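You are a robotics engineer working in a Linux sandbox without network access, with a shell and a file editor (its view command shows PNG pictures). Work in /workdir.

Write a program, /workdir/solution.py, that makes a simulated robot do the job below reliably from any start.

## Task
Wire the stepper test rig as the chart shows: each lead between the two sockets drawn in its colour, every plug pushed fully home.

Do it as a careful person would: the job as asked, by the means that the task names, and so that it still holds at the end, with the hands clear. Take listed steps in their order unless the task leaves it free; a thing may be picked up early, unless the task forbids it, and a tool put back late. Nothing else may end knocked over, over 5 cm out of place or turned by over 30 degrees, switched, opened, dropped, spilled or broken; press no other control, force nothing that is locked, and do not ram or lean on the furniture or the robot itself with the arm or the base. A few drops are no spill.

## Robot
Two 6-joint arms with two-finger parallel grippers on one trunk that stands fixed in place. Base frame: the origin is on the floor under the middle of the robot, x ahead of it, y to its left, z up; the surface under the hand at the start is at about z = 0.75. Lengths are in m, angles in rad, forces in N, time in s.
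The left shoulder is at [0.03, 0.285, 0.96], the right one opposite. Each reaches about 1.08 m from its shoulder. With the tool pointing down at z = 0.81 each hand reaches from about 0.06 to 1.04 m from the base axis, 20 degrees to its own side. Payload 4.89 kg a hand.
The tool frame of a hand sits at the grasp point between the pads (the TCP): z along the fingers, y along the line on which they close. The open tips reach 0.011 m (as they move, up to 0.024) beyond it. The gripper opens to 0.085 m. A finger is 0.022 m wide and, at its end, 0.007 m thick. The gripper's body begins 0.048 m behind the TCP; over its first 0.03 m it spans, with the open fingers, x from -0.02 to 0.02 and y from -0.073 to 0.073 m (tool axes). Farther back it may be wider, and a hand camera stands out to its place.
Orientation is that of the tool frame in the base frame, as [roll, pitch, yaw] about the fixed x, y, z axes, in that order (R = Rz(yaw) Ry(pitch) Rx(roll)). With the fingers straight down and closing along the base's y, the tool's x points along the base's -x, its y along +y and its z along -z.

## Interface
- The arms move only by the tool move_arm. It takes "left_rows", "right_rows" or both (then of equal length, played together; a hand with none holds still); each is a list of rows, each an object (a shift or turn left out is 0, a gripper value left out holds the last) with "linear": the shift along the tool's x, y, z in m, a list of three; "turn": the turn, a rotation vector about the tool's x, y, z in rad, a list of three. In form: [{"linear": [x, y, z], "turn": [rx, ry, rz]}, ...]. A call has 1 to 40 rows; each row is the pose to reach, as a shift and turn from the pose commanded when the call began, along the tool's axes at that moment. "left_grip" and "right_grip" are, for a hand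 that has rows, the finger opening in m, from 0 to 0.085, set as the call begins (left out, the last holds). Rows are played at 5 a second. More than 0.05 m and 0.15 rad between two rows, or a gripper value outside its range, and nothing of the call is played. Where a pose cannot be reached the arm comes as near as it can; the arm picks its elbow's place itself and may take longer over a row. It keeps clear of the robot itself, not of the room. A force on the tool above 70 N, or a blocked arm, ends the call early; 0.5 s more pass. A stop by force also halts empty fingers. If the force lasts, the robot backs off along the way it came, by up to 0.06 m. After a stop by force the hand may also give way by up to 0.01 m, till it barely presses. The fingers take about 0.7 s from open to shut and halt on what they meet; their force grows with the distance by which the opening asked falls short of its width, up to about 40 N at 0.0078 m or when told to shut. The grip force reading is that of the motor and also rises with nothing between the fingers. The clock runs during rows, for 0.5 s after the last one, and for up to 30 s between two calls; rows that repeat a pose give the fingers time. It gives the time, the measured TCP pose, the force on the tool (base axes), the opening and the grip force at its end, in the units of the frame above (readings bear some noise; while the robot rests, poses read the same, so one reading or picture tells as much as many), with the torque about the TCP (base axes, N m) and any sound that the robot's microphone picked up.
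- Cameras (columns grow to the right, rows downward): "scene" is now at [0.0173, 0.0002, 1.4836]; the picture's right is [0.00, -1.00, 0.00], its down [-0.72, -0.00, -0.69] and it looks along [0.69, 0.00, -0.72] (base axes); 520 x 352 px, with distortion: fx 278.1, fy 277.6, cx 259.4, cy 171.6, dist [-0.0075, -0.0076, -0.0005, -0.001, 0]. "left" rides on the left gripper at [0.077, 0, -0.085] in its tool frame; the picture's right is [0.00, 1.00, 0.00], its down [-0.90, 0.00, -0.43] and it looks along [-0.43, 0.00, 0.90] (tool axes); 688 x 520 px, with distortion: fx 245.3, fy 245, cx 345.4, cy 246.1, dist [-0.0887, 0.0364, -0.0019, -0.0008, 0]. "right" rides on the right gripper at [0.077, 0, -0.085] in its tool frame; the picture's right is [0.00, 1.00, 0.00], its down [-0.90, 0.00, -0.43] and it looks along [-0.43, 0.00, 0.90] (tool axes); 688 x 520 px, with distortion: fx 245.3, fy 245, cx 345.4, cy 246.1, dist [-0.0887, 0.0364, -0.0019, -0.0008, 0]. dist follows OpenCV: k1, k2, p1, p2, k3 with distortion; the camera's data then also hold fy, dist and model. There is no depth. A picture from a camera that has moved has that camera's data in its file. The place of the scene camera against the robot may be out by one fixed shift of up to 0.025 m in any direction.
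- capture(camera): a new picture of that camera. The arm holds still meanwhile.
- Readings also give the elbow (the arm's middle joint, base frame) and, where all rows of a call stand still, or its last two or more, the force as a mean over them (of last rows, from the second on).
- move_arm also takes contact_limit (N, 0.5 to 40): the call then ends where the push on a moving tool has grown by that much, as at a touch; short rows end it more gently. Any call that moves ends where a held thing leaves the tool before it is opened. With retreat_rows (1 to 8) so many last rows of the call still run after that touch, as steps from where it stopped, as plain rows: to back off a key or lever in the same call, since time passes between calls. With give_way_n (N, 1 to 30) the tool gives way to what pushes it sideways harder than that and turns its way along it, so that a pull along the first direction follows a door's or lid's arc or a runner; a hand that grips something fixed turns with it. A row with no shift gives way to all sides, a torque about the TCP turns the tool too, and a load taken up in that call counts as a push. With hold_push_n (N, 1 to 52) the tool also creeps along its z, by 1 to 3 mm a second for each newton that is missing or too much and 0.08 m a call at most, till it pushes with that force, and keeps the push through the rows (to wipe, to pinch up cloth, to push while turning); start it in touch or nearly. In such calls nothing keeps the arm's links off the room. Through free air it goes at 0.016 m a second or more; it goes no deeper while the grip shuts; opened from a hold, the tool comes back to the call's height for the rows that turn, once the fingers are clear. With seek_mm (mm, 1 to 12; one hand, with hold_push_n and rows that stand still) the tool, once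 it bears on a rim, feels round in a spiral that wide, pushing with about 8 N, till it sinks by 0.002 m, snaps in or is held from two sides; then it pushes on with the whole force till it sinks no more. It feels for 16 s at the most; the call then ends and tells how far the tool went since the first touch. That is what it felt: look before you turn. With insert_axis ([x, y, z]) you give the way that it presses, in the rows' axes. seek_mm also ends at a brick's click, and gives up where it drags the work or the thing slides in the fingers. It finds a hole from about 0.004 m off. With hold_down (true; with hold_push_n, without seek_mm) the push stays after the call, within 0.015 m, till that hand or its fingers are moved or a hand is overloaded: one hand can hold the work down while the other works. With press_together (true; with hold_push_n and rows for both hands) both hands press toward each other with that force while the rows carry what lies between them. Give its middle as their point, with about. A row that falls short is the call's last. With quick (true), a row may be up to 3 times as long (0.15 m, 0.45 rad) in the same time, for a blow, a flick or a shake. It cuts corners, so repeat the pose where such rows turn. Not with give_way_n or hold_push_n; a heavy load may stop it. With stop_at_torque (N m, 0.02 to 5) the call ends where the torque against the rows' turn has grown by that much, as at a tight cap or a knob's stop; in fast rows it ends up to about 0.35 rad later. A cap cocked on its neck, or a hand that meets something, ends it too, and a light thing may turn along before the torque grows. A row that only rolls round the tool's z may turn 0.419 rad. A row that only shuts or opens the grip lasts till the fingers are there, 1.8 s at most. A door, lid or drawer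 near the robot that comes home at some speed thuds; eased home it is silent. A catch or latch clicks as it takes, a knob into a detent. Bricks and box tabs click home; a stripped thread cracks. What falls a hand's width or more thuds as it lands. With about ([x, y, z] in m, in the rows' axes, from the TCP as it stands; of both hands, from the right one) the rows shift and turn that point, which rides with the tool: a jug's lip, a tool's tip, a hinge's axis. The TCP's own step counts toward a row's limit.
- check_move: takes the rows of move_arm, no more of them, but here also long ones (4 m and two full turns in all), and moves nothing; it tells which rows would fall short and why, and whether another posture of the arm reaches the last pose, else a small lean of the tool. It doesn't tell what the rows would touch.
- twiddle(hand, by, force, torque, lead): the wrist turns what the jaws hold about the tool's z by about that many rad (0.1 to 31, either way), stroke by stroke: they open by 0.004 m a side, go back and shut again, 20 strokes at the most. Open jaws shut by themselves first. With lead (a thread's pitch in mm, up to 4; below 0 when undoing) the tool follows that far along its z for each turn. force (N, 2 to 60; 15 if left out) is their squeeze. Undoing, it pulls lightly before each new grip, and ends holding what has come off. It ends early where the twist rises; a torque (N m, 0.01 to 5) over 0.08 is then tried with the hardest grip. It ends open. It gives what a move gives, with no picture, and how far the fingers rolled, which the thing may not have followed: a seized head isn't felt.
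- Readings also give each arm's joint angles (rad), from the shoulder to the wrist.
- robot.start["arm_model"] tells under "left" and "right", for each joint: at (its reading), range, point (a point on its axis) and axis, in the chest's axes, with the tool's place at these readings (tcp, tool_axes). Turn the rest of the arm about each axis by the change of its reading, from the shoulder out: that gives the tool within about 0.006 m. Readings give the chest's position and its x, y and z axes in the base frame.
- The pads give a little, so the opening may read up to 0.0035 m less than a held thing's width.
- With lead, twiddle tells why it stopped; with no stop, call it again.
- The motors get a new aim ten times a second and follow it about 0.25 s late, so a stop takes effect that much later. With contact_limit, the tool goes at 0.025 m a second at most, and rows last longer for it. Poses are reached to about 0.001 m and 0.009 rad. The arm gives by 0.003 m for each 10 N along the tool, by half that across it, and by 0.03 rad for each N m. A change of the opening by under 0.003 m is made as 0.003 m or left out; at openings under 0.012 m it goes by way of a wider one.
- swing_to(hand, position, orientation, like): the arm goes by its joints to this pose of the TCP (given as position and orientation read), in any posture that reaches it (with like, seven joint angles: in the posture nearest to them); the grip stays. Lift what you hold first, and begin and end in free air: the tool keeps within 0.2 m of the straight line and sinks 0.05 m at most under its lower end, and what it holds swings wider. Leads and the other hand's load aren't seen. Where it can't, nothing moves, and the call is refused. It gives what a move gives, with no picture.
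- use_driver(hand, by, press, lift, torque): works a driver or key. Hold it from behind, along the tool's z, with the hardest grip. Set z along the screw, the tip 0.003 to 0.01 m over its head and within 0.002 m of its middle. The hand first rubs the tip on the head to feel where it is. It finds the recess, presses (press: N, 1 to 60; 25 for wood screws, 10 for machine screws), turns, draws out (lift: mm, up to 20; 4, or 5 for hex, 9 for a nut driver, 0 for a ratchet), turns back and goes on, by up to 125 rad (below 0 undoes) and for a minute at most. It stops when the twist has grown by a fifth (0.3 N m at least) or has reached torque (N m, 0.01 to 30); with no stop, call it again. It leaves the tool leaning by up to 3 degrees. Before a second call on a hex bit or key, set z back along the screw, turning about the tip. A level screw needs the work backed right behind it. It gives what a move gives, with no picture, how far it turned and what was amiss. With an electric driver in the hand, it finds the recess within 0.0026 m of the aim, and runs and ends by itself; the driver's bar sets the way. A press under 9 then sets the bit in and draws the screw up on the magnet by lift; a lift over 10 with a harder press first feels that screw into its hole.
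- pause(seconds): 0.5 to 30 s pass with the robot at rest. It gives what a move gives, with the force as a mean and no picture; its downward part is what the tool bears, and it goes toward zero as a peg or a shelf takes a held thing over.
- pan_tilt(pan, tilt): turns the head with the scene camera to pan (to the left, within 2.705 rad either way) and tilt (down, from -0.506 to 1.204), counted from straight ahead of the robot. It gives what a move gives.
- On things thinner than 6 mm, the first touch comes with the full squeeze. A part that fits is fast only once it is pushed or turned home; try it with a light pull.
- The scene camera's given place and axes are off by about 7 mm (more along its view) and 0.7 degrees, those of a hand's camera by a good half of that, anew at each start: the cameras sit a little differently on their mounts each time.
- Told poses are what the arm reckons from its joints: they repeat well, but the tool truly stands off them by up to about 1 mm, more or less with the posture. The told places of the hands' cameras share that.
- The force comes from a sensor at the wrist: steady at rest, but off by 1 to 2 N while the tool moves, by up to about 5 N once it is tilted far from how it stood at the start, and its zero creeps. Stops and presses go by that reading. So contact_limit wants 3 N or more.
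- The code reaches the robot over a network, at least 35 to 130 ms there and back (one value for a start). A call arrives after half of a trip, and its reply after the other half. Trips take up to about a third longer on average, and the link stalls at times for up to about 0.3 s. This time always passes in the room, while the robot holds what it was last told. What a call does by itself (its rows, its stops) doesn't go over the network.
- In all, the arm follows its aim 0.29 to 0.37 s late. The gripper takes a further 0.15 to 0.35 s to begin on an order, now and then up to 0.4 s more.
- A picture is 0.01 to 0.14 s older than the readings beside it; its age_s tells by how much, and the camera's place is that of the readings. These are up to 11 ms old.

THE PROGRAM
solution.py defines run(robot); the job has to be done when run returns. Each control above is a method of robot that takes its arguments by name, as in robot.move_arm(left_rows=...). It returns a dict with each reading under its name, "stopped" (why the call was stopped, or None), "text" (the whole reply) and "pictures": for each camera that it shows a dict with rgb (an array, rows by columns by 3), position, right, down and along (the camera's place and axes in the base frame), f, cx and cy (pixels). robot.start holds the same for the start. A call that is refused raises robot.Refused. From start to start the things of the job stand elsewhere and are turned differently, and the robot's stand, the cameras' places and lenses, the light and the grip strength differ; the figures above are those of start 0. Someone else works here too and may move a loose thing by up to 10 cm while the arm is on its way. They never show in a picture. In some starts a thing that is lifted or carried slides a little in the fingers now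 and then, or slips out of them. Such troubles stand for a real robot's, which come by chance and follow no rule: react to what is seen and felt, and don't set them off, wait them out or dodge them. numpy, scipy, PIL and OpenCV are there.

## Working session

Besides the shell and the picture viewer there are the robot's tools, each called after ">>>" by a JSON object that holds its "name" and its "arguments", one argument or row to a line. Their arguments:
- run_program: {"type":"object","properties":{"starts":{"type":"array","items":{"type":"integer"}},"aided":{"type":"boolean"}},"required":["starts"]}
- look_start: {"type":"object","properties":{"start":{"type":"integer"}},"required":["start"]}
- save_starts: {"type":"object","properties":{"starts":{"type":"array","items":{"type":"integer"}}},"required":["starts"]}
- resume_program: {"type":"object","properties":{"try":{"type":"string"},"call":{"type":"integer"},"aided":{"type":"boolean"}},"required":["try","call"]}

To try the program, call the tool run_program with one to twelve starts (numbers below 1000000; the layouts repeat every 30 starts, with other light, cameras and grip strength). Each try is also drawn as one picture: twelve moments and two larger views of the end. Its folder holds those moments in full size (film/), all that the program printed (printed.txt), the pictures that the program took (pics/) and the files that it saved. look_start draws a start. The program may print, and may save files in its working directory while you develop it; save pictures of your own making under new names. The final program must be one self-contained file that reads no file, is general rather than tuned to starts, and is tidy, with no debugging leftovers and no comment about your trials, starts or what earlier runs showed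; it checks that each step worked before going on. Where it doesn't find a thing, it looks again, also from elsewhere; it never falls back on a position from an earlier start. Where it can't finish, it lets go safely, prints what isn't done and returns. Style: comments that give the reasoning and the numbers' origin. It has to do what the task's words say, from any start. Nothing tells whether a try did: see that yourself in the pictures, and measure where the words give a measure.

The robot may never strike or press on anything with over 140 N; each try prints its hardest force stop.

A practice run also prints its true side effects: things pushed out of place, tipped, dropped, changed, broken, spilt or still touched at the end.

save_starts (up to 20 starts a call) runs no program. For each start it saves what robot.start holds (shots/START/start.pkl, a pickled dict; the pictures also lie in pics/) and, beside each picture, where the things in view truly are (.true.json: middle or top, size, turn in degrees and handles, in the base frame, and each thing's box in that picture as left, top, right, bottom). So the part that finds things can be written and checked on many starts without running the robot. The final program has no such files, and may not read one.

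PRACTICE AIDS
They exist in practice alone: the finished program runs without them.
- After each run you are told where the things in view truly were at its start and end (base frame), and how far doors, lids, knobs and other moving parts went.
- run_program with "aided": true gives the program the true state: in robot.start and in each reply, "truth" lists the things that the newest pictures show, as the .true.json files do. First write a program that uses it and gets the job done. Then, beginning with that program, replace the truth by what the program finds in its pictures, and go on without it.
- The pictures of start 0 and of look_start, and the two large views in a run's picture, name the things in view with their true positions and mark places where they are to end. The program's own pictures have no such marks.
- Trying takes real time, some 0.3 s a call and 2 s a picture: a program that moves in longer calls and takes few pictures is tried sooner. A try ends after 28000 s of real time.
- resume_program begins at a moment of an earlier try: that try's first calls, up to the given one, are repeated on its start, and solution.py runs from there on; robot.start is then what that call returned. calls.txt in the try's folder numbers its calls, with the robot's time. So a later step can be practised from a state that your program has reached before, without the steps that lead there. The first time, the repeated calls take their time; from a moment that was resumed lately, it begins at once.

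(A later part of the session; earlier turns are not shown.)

```bash
cd /workdir; ls; ls dev src runs; wc -l src/*.py; cat dev/build.sh; cat src/p0_head.py src/p1_view.py
```

```text
__pycache__
dev
final.py
pics
runs
shots
solution.py
src
src_v1
start0
v
dev:
base.py
build.sh
debug.py
geo.py
ins.py
ins2.py
l.sh
lib.py
m.py
mont.py
mv.sh
t1.py
t10.py
t11.py
t12.py
t13.py
t14.py
t15.py
t2.py
t3.py
t4.py
t5.py
t6.py
t7.py
t8.py
t9.py
x_reach.py

runs:
003_start0
004_start0
005_start0
006_start0
007_start13
007_start17
007_start2
007_start20
007_start24
007_start8
008_start0
008_start1
008_start3
008_start4
009_start0
009_start1
009_start3
009_start4
009_start5
009_start6
010_start13
011_start24
012_start31
012_start32
012_start33
012_start34
012_start35
012_start41
012_start43
012_start47
012_start49
012_start50
012_start52
012_start54

src:
p0_head.py
p1_view.py
p2_rig.py
p3_plugs.py
p4_hand.py
p5_job.py
p6_plan.py
   80 src/p0_head.py
   95 src/p1_view.py
  199 src/p2_rig.py
  244 src/p3_plugs.py
   73 src/p4_hand.py
  325 src/p5_job.py
  221 src/p6_plan.py
 1237 total
#!/bin/bash
cd /workdir
cat src/p[0-9]*.py > final.py
if [ "$1" = final ]; then cp final.py solution.py; else cat final.py dev/debug.py $1 > solution.py; fi
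python3 -m py_compile solution.py && wc -l final.py
"""Wire the stepper test rig as its chart shows.

One hand does the whole job. It reads the chart, then measures the row of sockets from several
directions, which also calibrates its camera. A plugged lead hangs over the front of the mat,
so leads that it would cover are first drawn back, and a lead that lies far from its sockets
is walked there along the back of the mat, one plug at a time. Each plug is pushed in until
it snaps, and at the end every socket is inspected.
"""
import re
from collections import Counter, namedtuple
from itertools import product

import cv2
import numpy as np
from scipy.ndimage import map_coordinates
from scipy.optimize import least_squares, linear_sum_assignment, minimize
from scipy.spatial.transform import Rotation

# Sizes of the equipment in m, measured in calibrated hand-camera pictures and by touch.
TABLE_Z = 0.750
MAT_Z = TABLE_Z + 0.006
MAT_SIZE = np.array([0.25, 0.56])
SOCKET_Z = TABLE_Z + 0.050
SOCKET_RADIUS = 0.0072
BOX_TOP_Z = TABLE_Z + 0.125
RIG_HALF_LENGTH = 0.33
SOCKET_NAMES = ("SUPPLY -", "SUPPLY +", "AMMETER IN", "AMMETER OUT", "DRIVER V+", "DRIVER GND",
                "DRIVER A", "DRIVER B", "DRIVER C", "DRIVER D",
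                "MOTOR 1", "MOTOR 2", "MOTOR 3", "MOTOR 4")
# How far each of these lies to the left of the row's middle.
SOCKET_LEFT = np.array([286, 248, 170.5, 132.5, 65, 29, -7, -43, -79, -115,
                        -175, -211, -247, -283]) / 1000
# A plug is a square body with a pin in front and a conical sleeve behind. Its place is the
# middle of the body.
BODY_HALF, BODY_HALF_WIDTH, PIN, SLEEVE = 0.0145, 0.006, 0.018, 0.012
TIP = BODY_HALF + PIN

# The hand camera's place in the tool frame, and how far it looks in toward the fingers.
CAMERA, CAMERA_TILT = np.array([0.077, 0.0, -0.085]), np.radians(25.5)
# The hand leans back by TILT, so that its body stays clear of the rig's boxes when a plug goes
# home; LEAST_TILT still leaves 5 mm. Other leans, in order of choice, serve at the arm's limits.
TILT, LEAST_TILT = np.radians([15, 5])
TILTS = np.radians([15, 20, 25, 10, 5, 0, -5, -10, -15, -20])
# The fingertips clear the mat by about 1.5 mm with the TCP this far above a plug's axis.
# Holding the plug 7 mm behind its middle leaves 5 mm between the fingers and the panel.
GRASP_ABOVE, GRASP_BEHIND = 0.0212, 0.007
# The wrist lies this far behind the TCP. Near the table it can be this near to the shoulder's
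# upright axis and this far from it, and turn the hand this far aside (found with check_move).
WRIST, WRIST_RANGE, MOST_YAW = 0.242, (0.282, 0.915), np.radians(110)
# Moves are planned with this to spare, as a plug's place in the overview is less exact.
SLACK = 0.003
# 7 mm of play on each side of a plug, and as much to a plug in the next socket.
OPENING, NARROW_OPENING = 0.026, 0.019
# Corners of the fingers, knuckles, gripper body and camera, in the tool frame.
HAND_OUTLINE = np.array([(x, side * y, z) for side in (-1, 1) for xs, y, z in (
    ((-0.012, 0.012), 0.022, 0.024), ((-0.015, 0.015), 0.040, -0.015), ((-0.020, 0.020), 0.073, -0.048),
    ((-0.020, 0.020), 0.073, -0.078), ((-0.040, 0.040), 0.040, -0.080), ((0.050, 0.105), 0.030, -0.060))
    for x in xs])
# The arm gives by 1 mm for each 2.7 N of push on a plug.
STIFFNESS = 2700.0
# A plugged lead hangs out to 0.22 m from the panel, so waiting plugs are laid down behind that.
BACK_ROW = 0.255
# A plug laid more than this behind its partner is turned askew by the bend of the cord.
BACK_STEP = 0.09
# The cord is 0.36 m long. With its bends, plugs SPAN apart do not yet drag one another, and
# at STRIDE they hardly turn one another. A plug swung round at ARC lifts the cord off the mat.
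SPAN, STRIDE, ARC = 0.325, 0.22, 0.20

# The chart's inks as red, green and blue fractions of the paper round them.
CHART_INKS = {"black": (0.33, 0.32, 0.31), "red": (0.83, 0.36, 0.33), "orange": (0.94, 0.69, 0.39),
              "yellow": (0.96, 0.88, 0.38), "green": (0.35, 0.73, 0.46), "blue": (0.35, 0.52, 0.81),
              "white": (0.99, 0.99, 0.99)}
# Mean and spread of log(red / green) and log(blue / green), less the mat's own values in the
# same picture, which cancels the light's colour. Black and white are told apart by brightness.
HUES = {"red": (1.40, -0.04, 0.28, 0.14), "orange": (0.92, -1.10, 0.13, 0.35),
        "yellow": (0.50, -1.00, 0.10, 0.35), "green": (-0.66, -0.48, 0.20, 0.12),
        "blue": (-0.28, 0.65, 0.18, 0.16), "grey": (0.41, 0.03, 0.13, 0.10),
        "mat": (0.0, 0.0, 0.13, 0.10)}


# ---------------------------------------------------------------- geometry and pictures

UP = np.array([0.0, 0.0, 1.0])


def heading(yaw):
    return np.array([np.cos(yaw), np.sin(yaw), 0.0])


def leftward(yaw):
    return heading(yaw + np.pi / 2)


def wrapped(angle):
    return (angle + np.pi) % (2 * np.pi) - np.pi


def tool_axes(yaw, tilt):
    """Fingers down, their tips swung by tilt toward the heading yaw; the camera trails behind."""
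    return Rotation.from_euler("yz", [-tilt, yaw]).as_matrix() @ np.diag([-1.0, 1.0, -1.0])


def camera_pose(target, yaw, tilt, distance, rise):
    """A hand pose that shows target from this distance, by the angle rise above the camera's
    axis and so clear of the fingers."""
    axes, sight = tool_axes(yaw, tilt), CAMERA_TILT - rise
    return target - axes @ (CAMERA + distance * np.array([-np.sin(sight), 0, np.cos(sight)])), axes


def disc(radius):
    size = 2 * int(radius) + 1
    return cv2.getStructuringElement(cv2.MORPH_ELLIPSE, (size, size))


class View:
    """A picture and the camera that took it. mount is the correction to the camera's told
    pose: a shift and a rotation vector in the camera's own axes."""

    def __init__(self, picture, mount=(0, 0, 0, 0, 0, 0)):
        self.rgb = np.asarray(picture["rgb"], np.float32)
        self.dist = np.array(picture.get("dist", np.zeros(5)), float)
        self.matrix = np.array([[picture["f"], 0, picture["cx"]],
                                [0, picture.get("fy", picture["f"]), picture["cy"]], [0, 0, 1.0]])
        self.told = (np.array(picture["position"], float),
                     np.column_stack([picture["right"], picture["down"], picture["along"]]))
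        self.set_mount(mount)

    def set_mount(self, mount):
        position, axes = self.told
        self.position = position + axes @ np.asarray(mount[:3], float)
        self.axes = axes @ Rotation.from_rotvec(mount[3:6]).as_matrix()

    def project(self, points):
        """Pixels of base-frame points, in an array of any shape. Far outside the field of view
        the lens model folds back, so such points are sent off the picture."""
        local = (np.asarray(points, float) - self.position) @ self.axes
        depth = np.maximum(local[..., 2], 1e-6)
        x, y = local[..., 0] / depth, local[..., 1] / depth
        r2 = np.minimum(x * x + y * y, 9.0)
        k1, k2, p1, p2, k3 = self.dist
        gain = 1 + r2 * (k1 + r2 * (k2 + r2 * k3))
        bent = np.stack([x * gain + 2 * p1 * x * y + p2 * (r2 + 2 * x * x),
                         y * gain + 2 * p2 * x * y + p1 * (r2 + 2 * y * y)], -1)
        pixels = bent * np.diag(self.matrix)[:2] + self.matrix[:2, 2]
        return np.where((r2 < 4.5)[..., None], pixels, -1000.0)

    def fingertip_row(self):
        """In a hand camera's picture, the gripper shows only below this row."""
        reach = np.array([0.011, 0.0, 0.026]) - CAMERA
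        rise = np.arctan2(-reach[0], reach[2]) - CAMERA_TILT
        return int(self.matrix[1, 2] + self.matrix[1, 1] * np.tan(rise)) - 7

    def rays(self, pixels):
        flat = cv2.undistortPointsIter(np.asarray(pixels, float).reshape(-1, 1, 2), self.matrix,
                                       self.dist, None, None, (3, 30, 1e-6)).reshape(-1, 2)
        return np.column_stack([flat, np.ones(len(flat))]) @ self.axes.T

    def on_plane(self, pixels, point, normal=UP):
        rays = self.rays(pixels)
        return self.position + rays * ((point - self.position) @ normal / (rays @ normal))[:, None]

    def sample(self, image, points, outside=0.0):
        """Values of an image of this view's size at a 2-D array of base-frame points."""
        pixels = self.project(points).astype(np.float32)
        return cv2.remap(image, pixels[..., 0], pixels[..., 1], cv2.INTER_LINEAR,
                         borderMode=cv2.BORDER_CONSTANT, borderValue=(outside,) * 4)


def grid(centre, row_axis, column_axis, half_rows, half_columns, step):
    """A 2-D array of points on a plane, with centre in its middle."""
    rows, columns = (np.arange(-round(half / step), round(half / step) + 1) * step
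                     for half in (half_rows, half_columns))
    return centre + rows[:, None, None] * row_axis + columns[None, :, None] * column_axis
```

```bash
cd /workdir; cat src/p2_rig.py
```

```text
# ---------------------------------------------------------------- sockets and chart

def find_row(view, ink, radius, span):
    """Pixels of 14 round marks spaced like the sockets, and their mean contrast.

    ink is an image that is high on the marks, radius their size and span the least and
    greatest length of the row, in pixels. Any two strong blobs are tried as marks near the
    two ends, under a range of foreshortenings. The hand camera hangs upside down, so the
    rig's left end is on the picture's right.
    """
    ink = cv2.undistort(ink, view.matrix, view.dist)
    blob = cv2.GaussianBlur(ink, (0, 0), 0.45 * radius) - cv2.GaussianBlur(ink, (0, 0), 1.2 * radius)
    # The weaker of the two curvatures tells a dot from a line or an edge.
    soft = cv2.GaussianBlur(ink, (0, 0), 0.7 * radius)
    xx, yy, xy = (cv2.Sobel(soft, cv2.CV_32F, *order) for order in ((2, 0), (0, 2), (1, 1)))
    roundness = (-(xx + yy) / 2 - np.hypot((xx - yy) / 2, xy)) * radius ** 2 / 4
    response = np.sqrt(np.clip(np.minimum(roundness, 2 * blob), 0, None))
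    v, u = np.nonzero((response == cv2.dilate(response, disc(radius))) & (response > 0))
    peaks = np.column_stack([u, v])[np.argsort(-response[v, u])[:200]].astype(float)
    first, last = (peaks[i.ravel()] for i in np.indices((len(peaks),) * 2))
    run = first - last
    level = (run[:, 0] > 0.6 * span[0]) & (run[:, 0] < span[1]) & (abs(run[:, 1]) < 0.3 * run[:, 0])
    first, run = first[level], run[level]
    best, marks = 0.0, None
    for (i, j), keystone in product(((0, 13), (1, 12), (2, 11), (3, 10)), np.arange(-0.3, 0.31, 0.02)):
        share = SOCKET_LEFT / np.ptp(SOCKET_LEFT)
        share = share / (1 + keystone * share)
        tried = first[:, None] - run[:, None] * ((share - share[i]) / (share[j] - share[i]))[:, None]
        score = map_coordinates(response, [tried[..., 1], tried[..., 0]], order=1).mean(1)
        length = tried[:, 0, 0] - tried[:, -1, 0]
        score[(length < span[0]) | (length > span[1])] = 0
        if len(score) and score.max() > best:
            best, marks = score.max(), tried[score.argmax()]
    if marks is None:
        return None, 0.0
    rays = np.column_stack([marks, np.ones(len(marks))]) @ np.linalg.inv(view.matrix).T
    return view.project(view.position + rays @ view.axes.T), best


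class Rig:
    """The row of sockets: its middle, and the heading along which plugs go in."""

    def __init__(self, middle, yaw):
        self.middle, self.yaw = np.array(middle, float), yaw
        self.inward, self.left = heading(yaw), leftward(yaw)
        self.sockets = self.middle + SOCKET_LEFT[:, None] * self.left

    def before(self, points):
        """How far points lie in front of the panel."""
        return (self.middle - points) @ self.inward

    def aside(self, points):
        """How far points lie to the left of the row's middle."""
        return (points - self.middle) @ self.left

    def at(self, aside, before, height):
        return np.r_[(self.middle + aside * self.left - before * self.inward)[:2], height]


def socket_ink(view):
    """Black and red socket rings are both darker in green and blue than any of the panels."""
    return -np.log(view.rgb[..., 1] + view.rgb[..., 2] + 30)


def measure_socket(view, ink, rig, index, reach):
    """Pixel of a socket's centre within reach of where it is expected, or None."""
    step, half = 0.0005, 0.0095
    radius = np.linalg.norm(grid(np.zeros(3), UP, rig.left, half, half, step), axis=2)
    ring = np.clip((SOCKET_RADIUS - radius) / 0.0015 + 0.5, 0, 1).astype(np.float32)
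    # The metal bush in the middle glints, and the labels begin just outside: leave both out.
    used = ((radius > 0.004) & (radius <= half)).astype(np.float32)
    points = grid(rig.sockets[index], UP, rig.left, half + reach, half + reach, step)
    patch = view.sample(ink, points, np.nan)
    if np.isnan(patch).any():
        return None
    match = np.nan_to_num(cv2.matchTemplate(patch - patch.mean(), ring, cv2.TM_CCOEFF_NORMED, mask=used))
    peak = np.array(np.unravel_index(match.argmax(), match.shape))
    if match.max() < 0.72 or peak.min() == 0 or peak.max() == len(match) - 1:
        return None
    near = match[peak[0] - 1:peak[0] + 2, peak[1] - 1:peak[1] + 2]
    fraction = [(a - c) / (2 * (a - 2 * b + c)) for a, b, c in (near[:, 1], near[1])]
    up, left = (peak + fraction - len(match) // 2) * step
    return view.project(rig.sockets[index] + up * UP + left * rig.left)


def spot_rig(view):
    """The rig's rough pose from one view of its front, or None."""
    marks, _ = find_row(view, socket_ink(view), 6.0, (350, 760))
    if marks is None:
        return None
    points = view.on_plane(marks, SOCKET_Z * UP)
    along, middle = np.polyfit(SOCKET_LEFT, points, 1)
    if abs(np.linalg.norm(along) - 1) > 0.1:
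        return None
    return Rig(middle, np.arctan2(-along[0], along[1]))


def calibrate(views, rig):
    """Fit the rig's pose and the hand camera's mount to the sockets as seen from several
    directions. Returns both, or None if too few sockets agree."""
    inks = [socket_ink(view) for view in views]
    state = np.r_[np.zeros(6), rig.middle, rig.yaw]

    def misfit(state):
        sockets, errors = Rig(state[6:9], state[9]).sockets, []
        for view, found in zip(views, seen):
            view.set_mount(state[:6])
            errors += [view.project(sockets[index]) - pixel for index, pixel in found]
        # Weak priors: the mount is out by about 4 mm and 0.007 rad, the row's height is known.
        priors = np.r_[state[:3] / 0.004, state[3:6] / 0.007, (state[8] - SOCKET_Z) / 0.002]
        return np.r_[np.ravel(errors), priors]

    for reach in (0.012, 0.006, 0.003):
        rig, seen = Rig(state[6:9], state[9]), []
        for view, ink in zip(views, inks):
            view.set_mount(state[:6])
            # Sockets seen at a grazing angle or behind the fingers would only mislead.
            rays = rig.sockets - view.position
            plain = (rays @ rig.inward > 0.4 * np.linalg.norm(rays, axis=1)) \
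                & (view.project(rig.sockets)[:, 1] < view.fingertip_row() + 10)
            found = [(i, measure_socket(view, ink, rig, i, reach)) for i in np.nonzero(plain)[0]]
            seen.append([(i, pixel) for i, pixel in found if pixel is not None])
        if sum(len(found) >= 4 for found in seen) < 3:
            return None
        state = least_squares(misfit, state, loss="soft_l1", f_scale=0.7, x_scale=0.01).x
    errors = np.linalg.norm(misfit(state)[:-7].reshape(-1, 2), axis=1)
    if np.median(errors) > 1.0 or len({i for found in seen for i, _ in found}) < 12:
        return None
    return Rig(state[6:9], state[9]), state[:6]


def read_chart(view):
    """{colour: (left socket, right socket)} from the chart's row of coloured dots, or None.

    The chart draws the sockets in the order and spacing that they have on the rig.
    """
    soft = cv2.GaussianBlur(view.rgb, (0, 0), 0.7)
    paper = cv2.blur(cv2.morphologyEx(soft, cv2.MORPH_CLOSE, disc(12)), (15, 15))
    tint = soft / np.maximum(paper, 1)
    marks, _ = find_row(view, 1 - tint.min(2), 3.5, (170, 420))
    if marks is None:
        return None
    dots = np.array([cv2.getRectSubPix(tint, (3, 3), tuple(mark)).mean((0, 1)) for mark in marks])
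    names = 2 * list(CHART_INKS)
    cost = np.linalg.norm(dots[:, None] - np.array([CHART_INKS[name] for name in names]), axis=2)
    sockets, chosen = linear_sum_assignment(cost ** 2)
    # Every dot must look most like the colour that it was given, and fairly like it.
    if (cost[sockets, chosen] > np.minimum(cost.min(1) + 1e-6, 0.35)).any():
        return None
    return {name: tuple(int(i) for i in sockets if names[chosen[i]] == name) for name in CHART_INKS}


class Panel:
    """The look of the rig's front in one view, by which the rig is found again once it has been
    shifted. This still works when plugs fill the sockets."""

    def __init__(self, view, rig):
        self.pattern = self.face(self.prepared(view), view, rig)

    @staticmethod
    def prepared(view):
        image = np.log(cv2.GaussianBlur(view.rgb, (0, 0), 1.0) + 20)
        # The nearly closed fingers cover the middle sixth of the picture's width.
        middle, sixth = int(view.matrix[0, 2]), image.shape[1] // 6
        image[view.fingertip_row():, middle - sixth // 2:middle + sixth // 2] = np.nan
        return image

    @staticmethod
    def face(image, view, rig, sparse=1):
        # Only the band above the sockets is used, which plugs and cords do not hide.
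        points = grid(rig.middle + 0.04 * UP, UP, rig.left, 0.036, RIG_HALF_LENGTH + 0.02, 0.002)
        return view.sample(image, points[::sparse, ::sparse], np.nan)

    def locate(self, view, rig):
        """The rig's likeliest pose in this view, given where it was last, and whether that is sure."""
        image = self.prepared(view)

        def moved(change):
            return Rig(rig.at(change[0], change[1], rig.middle[2]), rig.yaw + change[2] / RIG_HALF_LENGTH)

        def unlikeness(change, sparse=1):
            difference = self.face(image, view, moved(change), sparse) - self.pattern[::sparse, ::sparse]
            difference = difference[np.isfinite(difference)]
            if difference.size < 0.4 * self.pattern.size / sparse ** 2:
                return 1.0
            return np.mean(np.minimum(abs(difference - np.median(difference)), 0.5))

        def refined(change):
            return minimize(unlikeness, change, method="Nelder-Mead", options={
                "initial_simplex": change + 0.004 * np.eye(4, 3) - 0.001, "xatol": 0.0001, "fatol": 0.001})

        # Noise, shade and the plugs' reflections make up to 0.05; a wrong pose makes 0.12 or more.
        result = refined(np.zeros(3))
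        if result.fun > 0.08:
            steps = np.arange(-0.12, 0.121, 0.015)
            result = refined(np.array(min(product(steps, repeat=3), key=lambda change: unlikeness(change, 4))))
        return moved(result.x), result.fun <= 0.08
```

```bash
cd /workdir; cat src/p3_plugs.py src/p4_hand.py
```

```text
# ---------------------------------------------------------------- mat and plugs

Plug = namedtuple("Plug", "middle yaw score")


def mat_pixels(rgb):
    """The mat's teal: much less red than green, and nearly as much blue."""
    red, green, blue = (cv2.GaussianBlur(rgb, (0, 0), 1.0) + 4).transpose(2, 0, 1)
    return (green > 1.22 * red) & (blue > 1.08 * red) & (blue < 1.03 * green) & (blue > 0.78 * green)


class Mat:
    """The mat that the leads lie on. Its yaw is the heading across it, away from the robot."""

    def __init__(self, middle, yaw):
        self.middle, self.yaw = np.r_[middle, MAT_Z], yaw
        self.axes = np.array([heading(yaw), leftward(yaw)])

    def offset(self, points):
        """How far points lie ahead of the mat's middle and to the left of it."""
        return (points - self.middle) @ self.axes.T

    def resting(self, point):
        """The middle of a plug that lies at this place, on the mat or on the table beside it."""
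        on_mat = np.all(abs(self.offset(point)) < MAT_SIZE / 2 + 0.003)
        return np.r_[point[:2], (MAT_Z if on_mat else TABLE_Z) + BODY_HALF_WIDTH]


def find_mat(view, tolerance):
    """The mat from a picture that shows all of it, or None."""
    mask = cv2.morphologyEx(mat_pixels(view.rgb).astype(np.uint8), cv2.MORPH_OPEN, disc(1))
    outlines, _ = cv2.findContours(cv2.morphologyEx(mask, cv2.MORPH_CLOSE, disc(4)),
                                   cv2.RETR_EXTERNAL, cv2.CHAIN_APPROX_NONE)
    for outline in sorted(outlines, key=cv2.contourArea, reverse=True)[:4]:
        middle, size, turn = cv2.minAreaRect(view.on_plane(outline, MAT_Z * UP)[:, :2].astype(np.float32))
        if np.all(abs(np.sort(size) - MAT_SIZE) < tolerance):
            turn += 90 * (size[0] > size[1])
            return Mat(middle, np.radians((turn + 90) % 180 - 90))
    return None


def log_colour(rgb):
    logs = np.log(rgb + 8)
    return np.stack([logs[..., 0] - logs[..., 1], logs[..., 2] - logs[..., 1], logs.mean(-1)], -1)


def ramp(values, zero, one):
    return np.clip((values - zero) / (one - zero), 0, 1)


def plug_parts(middle, yaw):
    """Corner points of a level plug's convex parts: body, sleeve, and the cord's stiff start."""
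    axes = np.array([heading(yaw), leftward(yaw), UP])
    # The body's edges are rounded off by about 1 mm.
    wide, narrow = BODY_HALF_WIDTH, BODY_HALF_WIDTH - 0.001
    square = np.array([(a * s, b * t) for a, b in ((wide, narrow), (narrow, wide))
                       for s in (-1, 1) for t in (-1, 1)])
    circle = np.array([(np.cos(a), np.sin(a)) for a in np.arange(8) * np.pi / 4])
    rear, tail = -BODY_HALF, -BODY_HALF - SLEEVE
    parts = (((BODY_HALF, square), (rear, square)),
             ((rear, 0.0043 * circle), (tail, 0.0025 * circle)),
             ((tail, 0.002 * circle), (tail - 0.006, 0.002 * circle)))
    return [middle + np.vstack([np.column_stack([np.full(8, x), ring]) for x, ring in part]) @ axes
            for part in parts]


class Plan:
    """A picture redrawn on a level plane and sorted into the colours of the leads.

    Rows run away from the rig and columns to its right. The gripper is left out.
    """

    def __init__(self, view, rig, mat, middle, half_depth, half_width, step):
        self.view, self.mat, self.middle, self.step = view, mat, mat.resting(middle), step
        self.axes = np.array([-rig.left, -rig.inward])
        self.points = grid(self.middle, self.axes[1], self.axes[0], half_depth, half_width, step)
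        soft = cv2.GaussianBlur(view.rgb, (0, 0), 0.7)
        teal = mat_pixels(view.rgb)
        reference = log_colour(np.median(soft[teal] if teal.sum() > 500 else soft.reshape(-1, 3), 0))
        soft[view.fingertip_row():] = np.nan
        rgb = view.sample(soft, self.points, np.nan)
        self.seen = ~np.isnan(rgb[..., 0]) & (rig.before(self.points) > 0.012)
        red, blue, level = (log_colour(np.nan_to_num(rgb)) - reference).astype(np.float32).transpose(2, 0, 1)
        fit = {name: np.exp(-2 * np.hypot((red - a) / da, (blue - b) / db)) for name, (a, b, da, db) in HUES.items()}
        total = sum(fit.values()) + 1e-5
        self.share = {name: value / total * self.seen for name, value in fit.items()}
        self.split_grey(self.share.pop("grey"), self.share.pop("mat"), red, level)

    def split_grey(self, grey, teal, red, level):
        """Sort grey into black, white and table; level is the log of the brightness."""
        def local(weights, size):
            blurred = [cv2.GaussianBlur(image, (0, 0), size / self.step) for image in (weights * level, weights)]
            return blurred[0] / (blurred[1] + 1e-3)

        # On the mat, anything grey is a lead. Glare makes black as bright as the mat and shade
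        # makes white as dark, so the two are told apart by the mean over a plug's width.
        ground = local(teal, 0.012)
        bright = ramp(local(grey, 0.0025) - ground, 0.12, 0.25)
        # A blurred black edge is dark and slightly grey, unlike a shadow, which stays teal.
        edge = teal * ramp(level - ground, -0.05, -0.3) * ramp(red, 0.04, 0.14)
        # On the grey table, a lead has to stand out as something narrower than 24 mm.
        eye = self.view.position
        below = eye + (self.points - eye) * (MAT_Z - eye[2]) / (self.middle[2] - eye[2])
        outside = (abs(self.mat.offset(below)) - MAT_SIZE / 2).max(-1)
        table, wide = self.seen & (outside > 0.004), disc(0.012 / self.step)
        rise = level - cv2.morphologyEx(np.where(table, level, np.float32(9)), cv2.MORPH_OPEN, wide)
        fall = cv2.morphologyEx(np.where(table, level, np.float32(-9)), cv2.MORPH_CLOSE, wide) - level
        on_mat = outside < -0.004
        self.share["white"] = grey * np.where(on_mat, bright, ramp(rise, 0.05, 0.15))
        self.share["black"] = np.where(on_mat, grey * (1 - bright) + edge,
                                       grey * np.where(table, ramp(fall, 0.25, 0.5), ramp(level - ground, 0, -0.2)))

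    def pixels(self, points):
        """Where points at any height show in the plan."""
        eye = self.view.position
        flat = eye + (points - eye) * ((self.middle[2] - eye[2]) / (points[..., 2] - eye[2]))[..., None]
        return (flat - self.middle) @ self.axes.T / self.step + (np.array(self.seen.shape[::-1]) - 1) / 2

    def silhouette(self, parts):
        mask = np.zeros(self.seen.shape, np.uint8)
        for part in parts:
            cv2.fillConvexPoly(mask, cv2.convexHull(np.round(self.pixels(part) * 16).astype(np.int32)), 1, shift=4)
        return mask > 0

    def agreement(self, share, middle, yaw):
        """How well a plug at this pose explains a colour: 1 if its outline is filled and the
        3 mm round it are empty. Summed over strips across the plug, so that it varies smoothly."""
        axes = np.array([heading(yaw), leftward(yaw)])[:, :2] @ self.axes[:, :2].T
        hulls = [cv2.convexHull((self.pixels(part) @ axes.T).astype(np.float32))[:, 0]
                 for part in plug_parts(middle, yaw)]
        start, end = hulls[2][:, 0].min(), hulls[0][:, 0].max()
        rim = 0.003 / self.step
        along = np.r_[np.linspace(start, end, 48)[1:] - (end - start) / 94, end + rim * np.array([1, 3, 5]) / 6]
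        low, high = np.full(50, np.inf), np.full(50, -np.inf)
        for hull in hulls:
            a, b = hull, np.roll(hull, -1, 0)
            t = (along[:, None] - a[:, 0]) / (b[:, 0] - a[:, 0] + 1e-9)
            across = np.where((t >= 0) & (t <= 1), a[:, 1] + t * (b[:, 1] - a[:, 1]), np.nan)
            low, high = np.fmin(low, np.fmin.reduce(across, 1)), np.fmax(high, np.fmax.reduce(across, 1))
        low[47:], high[47:] = low[44], high[44]
        inside = low[:, None] + (high - low)[:, None] * (np.arange(10) + 0.5) / 10
        beside = np.hstack([low[:, None] - rim * np.array([1, 3, 5]) / 6, high[:, None] + rim * np.array([1, 3, 5]) / 6])
        across = np.hstack([inside, beside])
        pixels = np.stack([np.broadcast_to(along[:, None], across.shape), across], -1) @ axes
        values = map_coordinates(share, [pixels[..., 1], pixels[..., 0]], order=1)
        area = np.hstack([np.repeat((high - low)[:, None] / 10, 10, 1), np.full((50, 6), rim / 3)])
        own = np.zeros(area.shape, bool)
        own[:47, :10] = True
        return ((values * area)[own].sum() - (values * area)[~own].sum()) / area[own].sum()

    def values(self, image, points):
        pixels = self.pixels(points)
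        return map_coordinates(image.astype(np.float32), [pixels[..., 1], pixels[..., 0]], order=1)

    def fit(self, share, middle, yaw):
        """The plug pose near this one that best explains a colour."""
        def pose(change):
            return middle + np.r_[change[:2] / 1000, 0], yaw + change[2] / 20

        result = minimize(lambda change: -self.agreement(share, *pose(change)), np.zeros(3),
                          method="Nelder-Mead", options={"initial_simplex": 2 * np.eye(4, 3) - 0.5,
                                                         "xatol": 0.1, "fatol": 0.002, "maxfev": 120})
        middle, yaw = pose(result.x)
        # Farther out than the pin reaches, only the cord can cross a short arc behind the plug.
        arc = middle - (TIP + 0.008) * np.array([heading(yaw + turn) for turn in np.linspace(-0.4, 0.4, 21)])
        return Plug(middle, wrapped(yaw), -result.fun - 0.15 * (1 - self.values(share, arc).max()))

    def plugs(self, name, count):
        """Up to count loose plugs of this colour that are wholly in view, the plainest first."""
        share, found = self.share[name].copy(), []
        offsets = grid(np.zeros(3), self.axes[1], self.axes[0], 0.018, 0.018, self.step)
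        turns = np.arange(12) * np.pi / 12
        bodies = [(abs(offsets @ heading(turn)) < BODY_HALF) & (abs(offsets @ leftward(turn)) < BODY_HALF_WIDTH)
                  for turn in turns]
        for _ in range(count + 2):
            filled = np.array([cv2.filter2D(share, -1, (body / body.sum()).astype(np.float32),
                                            borderType=cv2.BORDER_CONSTANT) for body in bodies])
            turn, row, column = np.unravel_index(filled.argmax(), filled.shape)
            if filled.max() < 0.5:
                break
            start = self.points[row, column]
            start = self.view.on_plane(self.view.project(start), self.mat.resting(start))[0]
            # The sleeve and the cord tell which end is the back.
            plug = max((self.fit(share, start, turns[turn] + half) for half in (0, np.pi)),
                       key=lambda plug: plug.score)
            around = grid(plug.middle, heading(plug.yaw), leftward(plug.yaw), 0.028, 0.008, 0.004)
            if plug.score > 0.45 and self.values(self.seen, around).min() > 0.5:
                found.append(plug)
            covered = self.silhouette(plug_parts(plug.middle, plug.yaw)[:2]).astype(np.uint8)
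            share[cv2.dilate(covered, disc(0.0015 / self.step)) > 0] = 0
        return sorted(found, key=lambda plug: -plug.score)[:count]

    def clearance(self, name):
        """For each place, the distance to the nearest other lead than this one."""
        own = cv2.dilate((self.share[name] > 0.5).astype(np.uint8), disc(0.004 / self.step))
        foreign = (sum(share for other, share in self.share.items() if other != name) > 0.6) & (own == 0)
        # A cord fills nearly half of a 9 mm square, a speck of noise much less.
        foreign = cv2.blur(foreign.astype(np.float32), (round(0.009 / self.step),) * 2) > 0.2
        return cv2.distanceTransform((~foreign).astype(np.uint8), cv2.DIST_L2, 5) * self.step

    def stray_end(self, name, other):
        """Where to seek a plug of this lead that was not recognised, apart from its other end:
        at the thickest part of the lead, or else where its cord runs off the mat."""
        share = self.share[name] * (abs(self.mat.offset(self.points)) < MAT_SIZE / 2 + 0.08).all(-1)
        if other is not None:
            share[np.linalg.norm((self.points - other)[..., :2], axis=2) < 0.04] = 0
        # So blurred, a cord reaches 0.5 and a plug's body 0.95.
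        thickness = cv2.GaussianBlur(share, (0, 0), 0.003 / self.step)
        if thickness.max() < 0.7:
            ahead, aside = self.mat.offset(self.points).transpose(2, 0, 1)
            outside = np.maximum(-ahead - MAT_SIZE[0] / 2, abs(aside) - MAT_SIZE[1] / 2)
            thickness = np.where(thickness > 0.3, outside, -1.0)
        return self.points[np.unravel_index(thickness.argmax(), thickness.shape)]

    def cord_holds(self, name, near):
        """The (middle, yaw) of straight stretches of this cord that have room for the fingers on
        both sides, the nearest to this place first."""
        offsets = grid(np.zeros(3), self.axes[1], self.axes[0], 0.025, 0.025, self.step)
        taken, holds = ((sum(self.share.values()) > 0.6) | ~self.seen).astype(np.float32), []

        def mean(image, zone):
            return cv2.filter2D(image, -1, (zone / zone.sum()).astype(np.float32))

        for yaw in np.arange(16) * np.pi / 16:
            along, across = abs(offsets @ heading(yaw)), abs(offsets @ leftward(yaw))
            line = mean(self.share[name], (along < 0.012) & (across < 0.0012))
            beside = mean(taken, (along < 0.013) & (across > 0.005) & (across < NARROW_OPENING / 2 + 0.008))
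            holds += [(middle, yaw) for middle in self.points[(line > 0.65) & (beside < 0.02)]]
        return sorted(holds, key=lambda hold: np.linalg.norm(hold[0] - near))

    def clutter(self, plug):
        """Where any lead shows, apart from this plug itself."""
        own = cv2.dilate(self.silhouette(plug_parts(plug.middle, plug.yaw)).astype(np.uint8), disc(0.003 / self.step))
        return (sum(self.share.values()) > 0.6) & (own == 0)

    def finger_room(self, clutter, plug, opening):
        """Whether both fingers can come down beside this plug, and close."""
        inner, outer = BODY_HALF_WIDTH + 0.002, opening / 2 + 0.009
        ahead, left = heading(plug.yaw), leftward(plug.yaw)
        zones = [grid(plug.middle + side * (inner + outer) / 2 * left, ahead, left, 0.013, (outer - inner) / 2, 0.001)
                 for side in (-1, 1)]
        return max(self.values(clutter, zone).mean() for zone in zones) < 0.05


# ---------------------------------------------------------------- the hand

class Trouble(Exception):
    """A step did not work. The hand is freed, and the job goes on from a fresh look."""


class Hand:
    """One arm, steered by poses in the base frame. A pose is (TCP position, tool axes)."""

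    def __init__(self, robot, side):
        self.robot, self.side, self.mount = robot, side, np.zeros(6)
        start = robot.start
        self.shoulder = np.array(start["chest position"]) \
            + np.array(start["arm_model"][side]["point"][0]) @ np.array(start["chest axes"])
        self.heard = []
        self.read(start)

    def read(self, reply):
        self.position = np.array(reply[self.side + "_position"], float)
        self.axes = Rotation.from_euler("xyz", reply[self.side + "_orientation"]).as_matrix()
        self.force = np.array(reply[self.side + "_ft_force"], float)
        self.width = reply[self.side + "_width"]
        self.stopped = reply.get("stopped")
        self.heard += re.findall(r"\b(snap|pop)\b", " ".join(re.findall(r"heard:.*", reply.get("text", ""))))

    def play(self, rows, grip=None, **options):
        if grip is not None:
            options[self.side + "_grip"] = grip
        try:
            self.read(self.robot.move_arm(**{self.side + "_rows": rows}, **options))
        except self.robot.Refused as refusal:
            raise Trouble(f"a move was refused ({refusal})") from None

    def reaches(self, pose, slack=0.0):
        position, axes = pose
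        distance = np.linalg.norm((position - WRIST * axes[:, 2] - self.shoulder)[:2])
        return WRIST_RANGE[0] + slack < distance < WRIST_RANGE[1] - slack

    def move(self, *poses, step=0.045, **options):
        """Go through the poses in straight lines, by step m a row at most. False if stopped."""
        path, (start, start_axes) = [], (self.position, self.axes)
        for end, end_axes in poses:
            turn = Rotation.from_matrix(start_axes.T @ end_axes).as_rotvec()
            # A row may turn by 0.15 rad for its 0.05 m; turns are slowed in that proportion.
            count = int(max(np.linalg.norm(end - start), np.linalg.norm(turn) / 3) / step) + 1
            path += [(start + part * (end - start), start_axes @ Rotation.from_rotvec(part * turn).as_matrix())
                     for part in np.arange(1, count + 1) / count]
            start, start_axes = end, end_axes
        for first in range(0, len(path), 40):
            self.play([{"linear": ((position - self.position) @ self.axes).tolist(),
                        "turn": Rotation.from_matrix(self.axes.T @ axes).as_rotvec().tolist()}
                       for position, axes in path[first:first + 40]], **options)
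            if self.stopped:
                return False
        return True

    def travel(self, *poses, **options):
        """A move through free air, which has to arrive."""
        if not self.move(*poses, **options) or np.linalg.norm(self.position - poses[-1][0]) > 0.015:
            raise Trouble(f"the hand did not arrive ({self.stopped or 'out of reach'})")

    def shifted(self, shift):
        return self.position + shift, self.axes

    def grip(self, width):
        self.play([{"linear": [0.0, 0.0, 0.0]}], grip=width)

    def look(self, pose=None, **options):
        if pose is not None:
            self.travel(pose, **options)
        return View(self.robot.capture(camera=self.side)["pictures"][self.side], self.mount)
```

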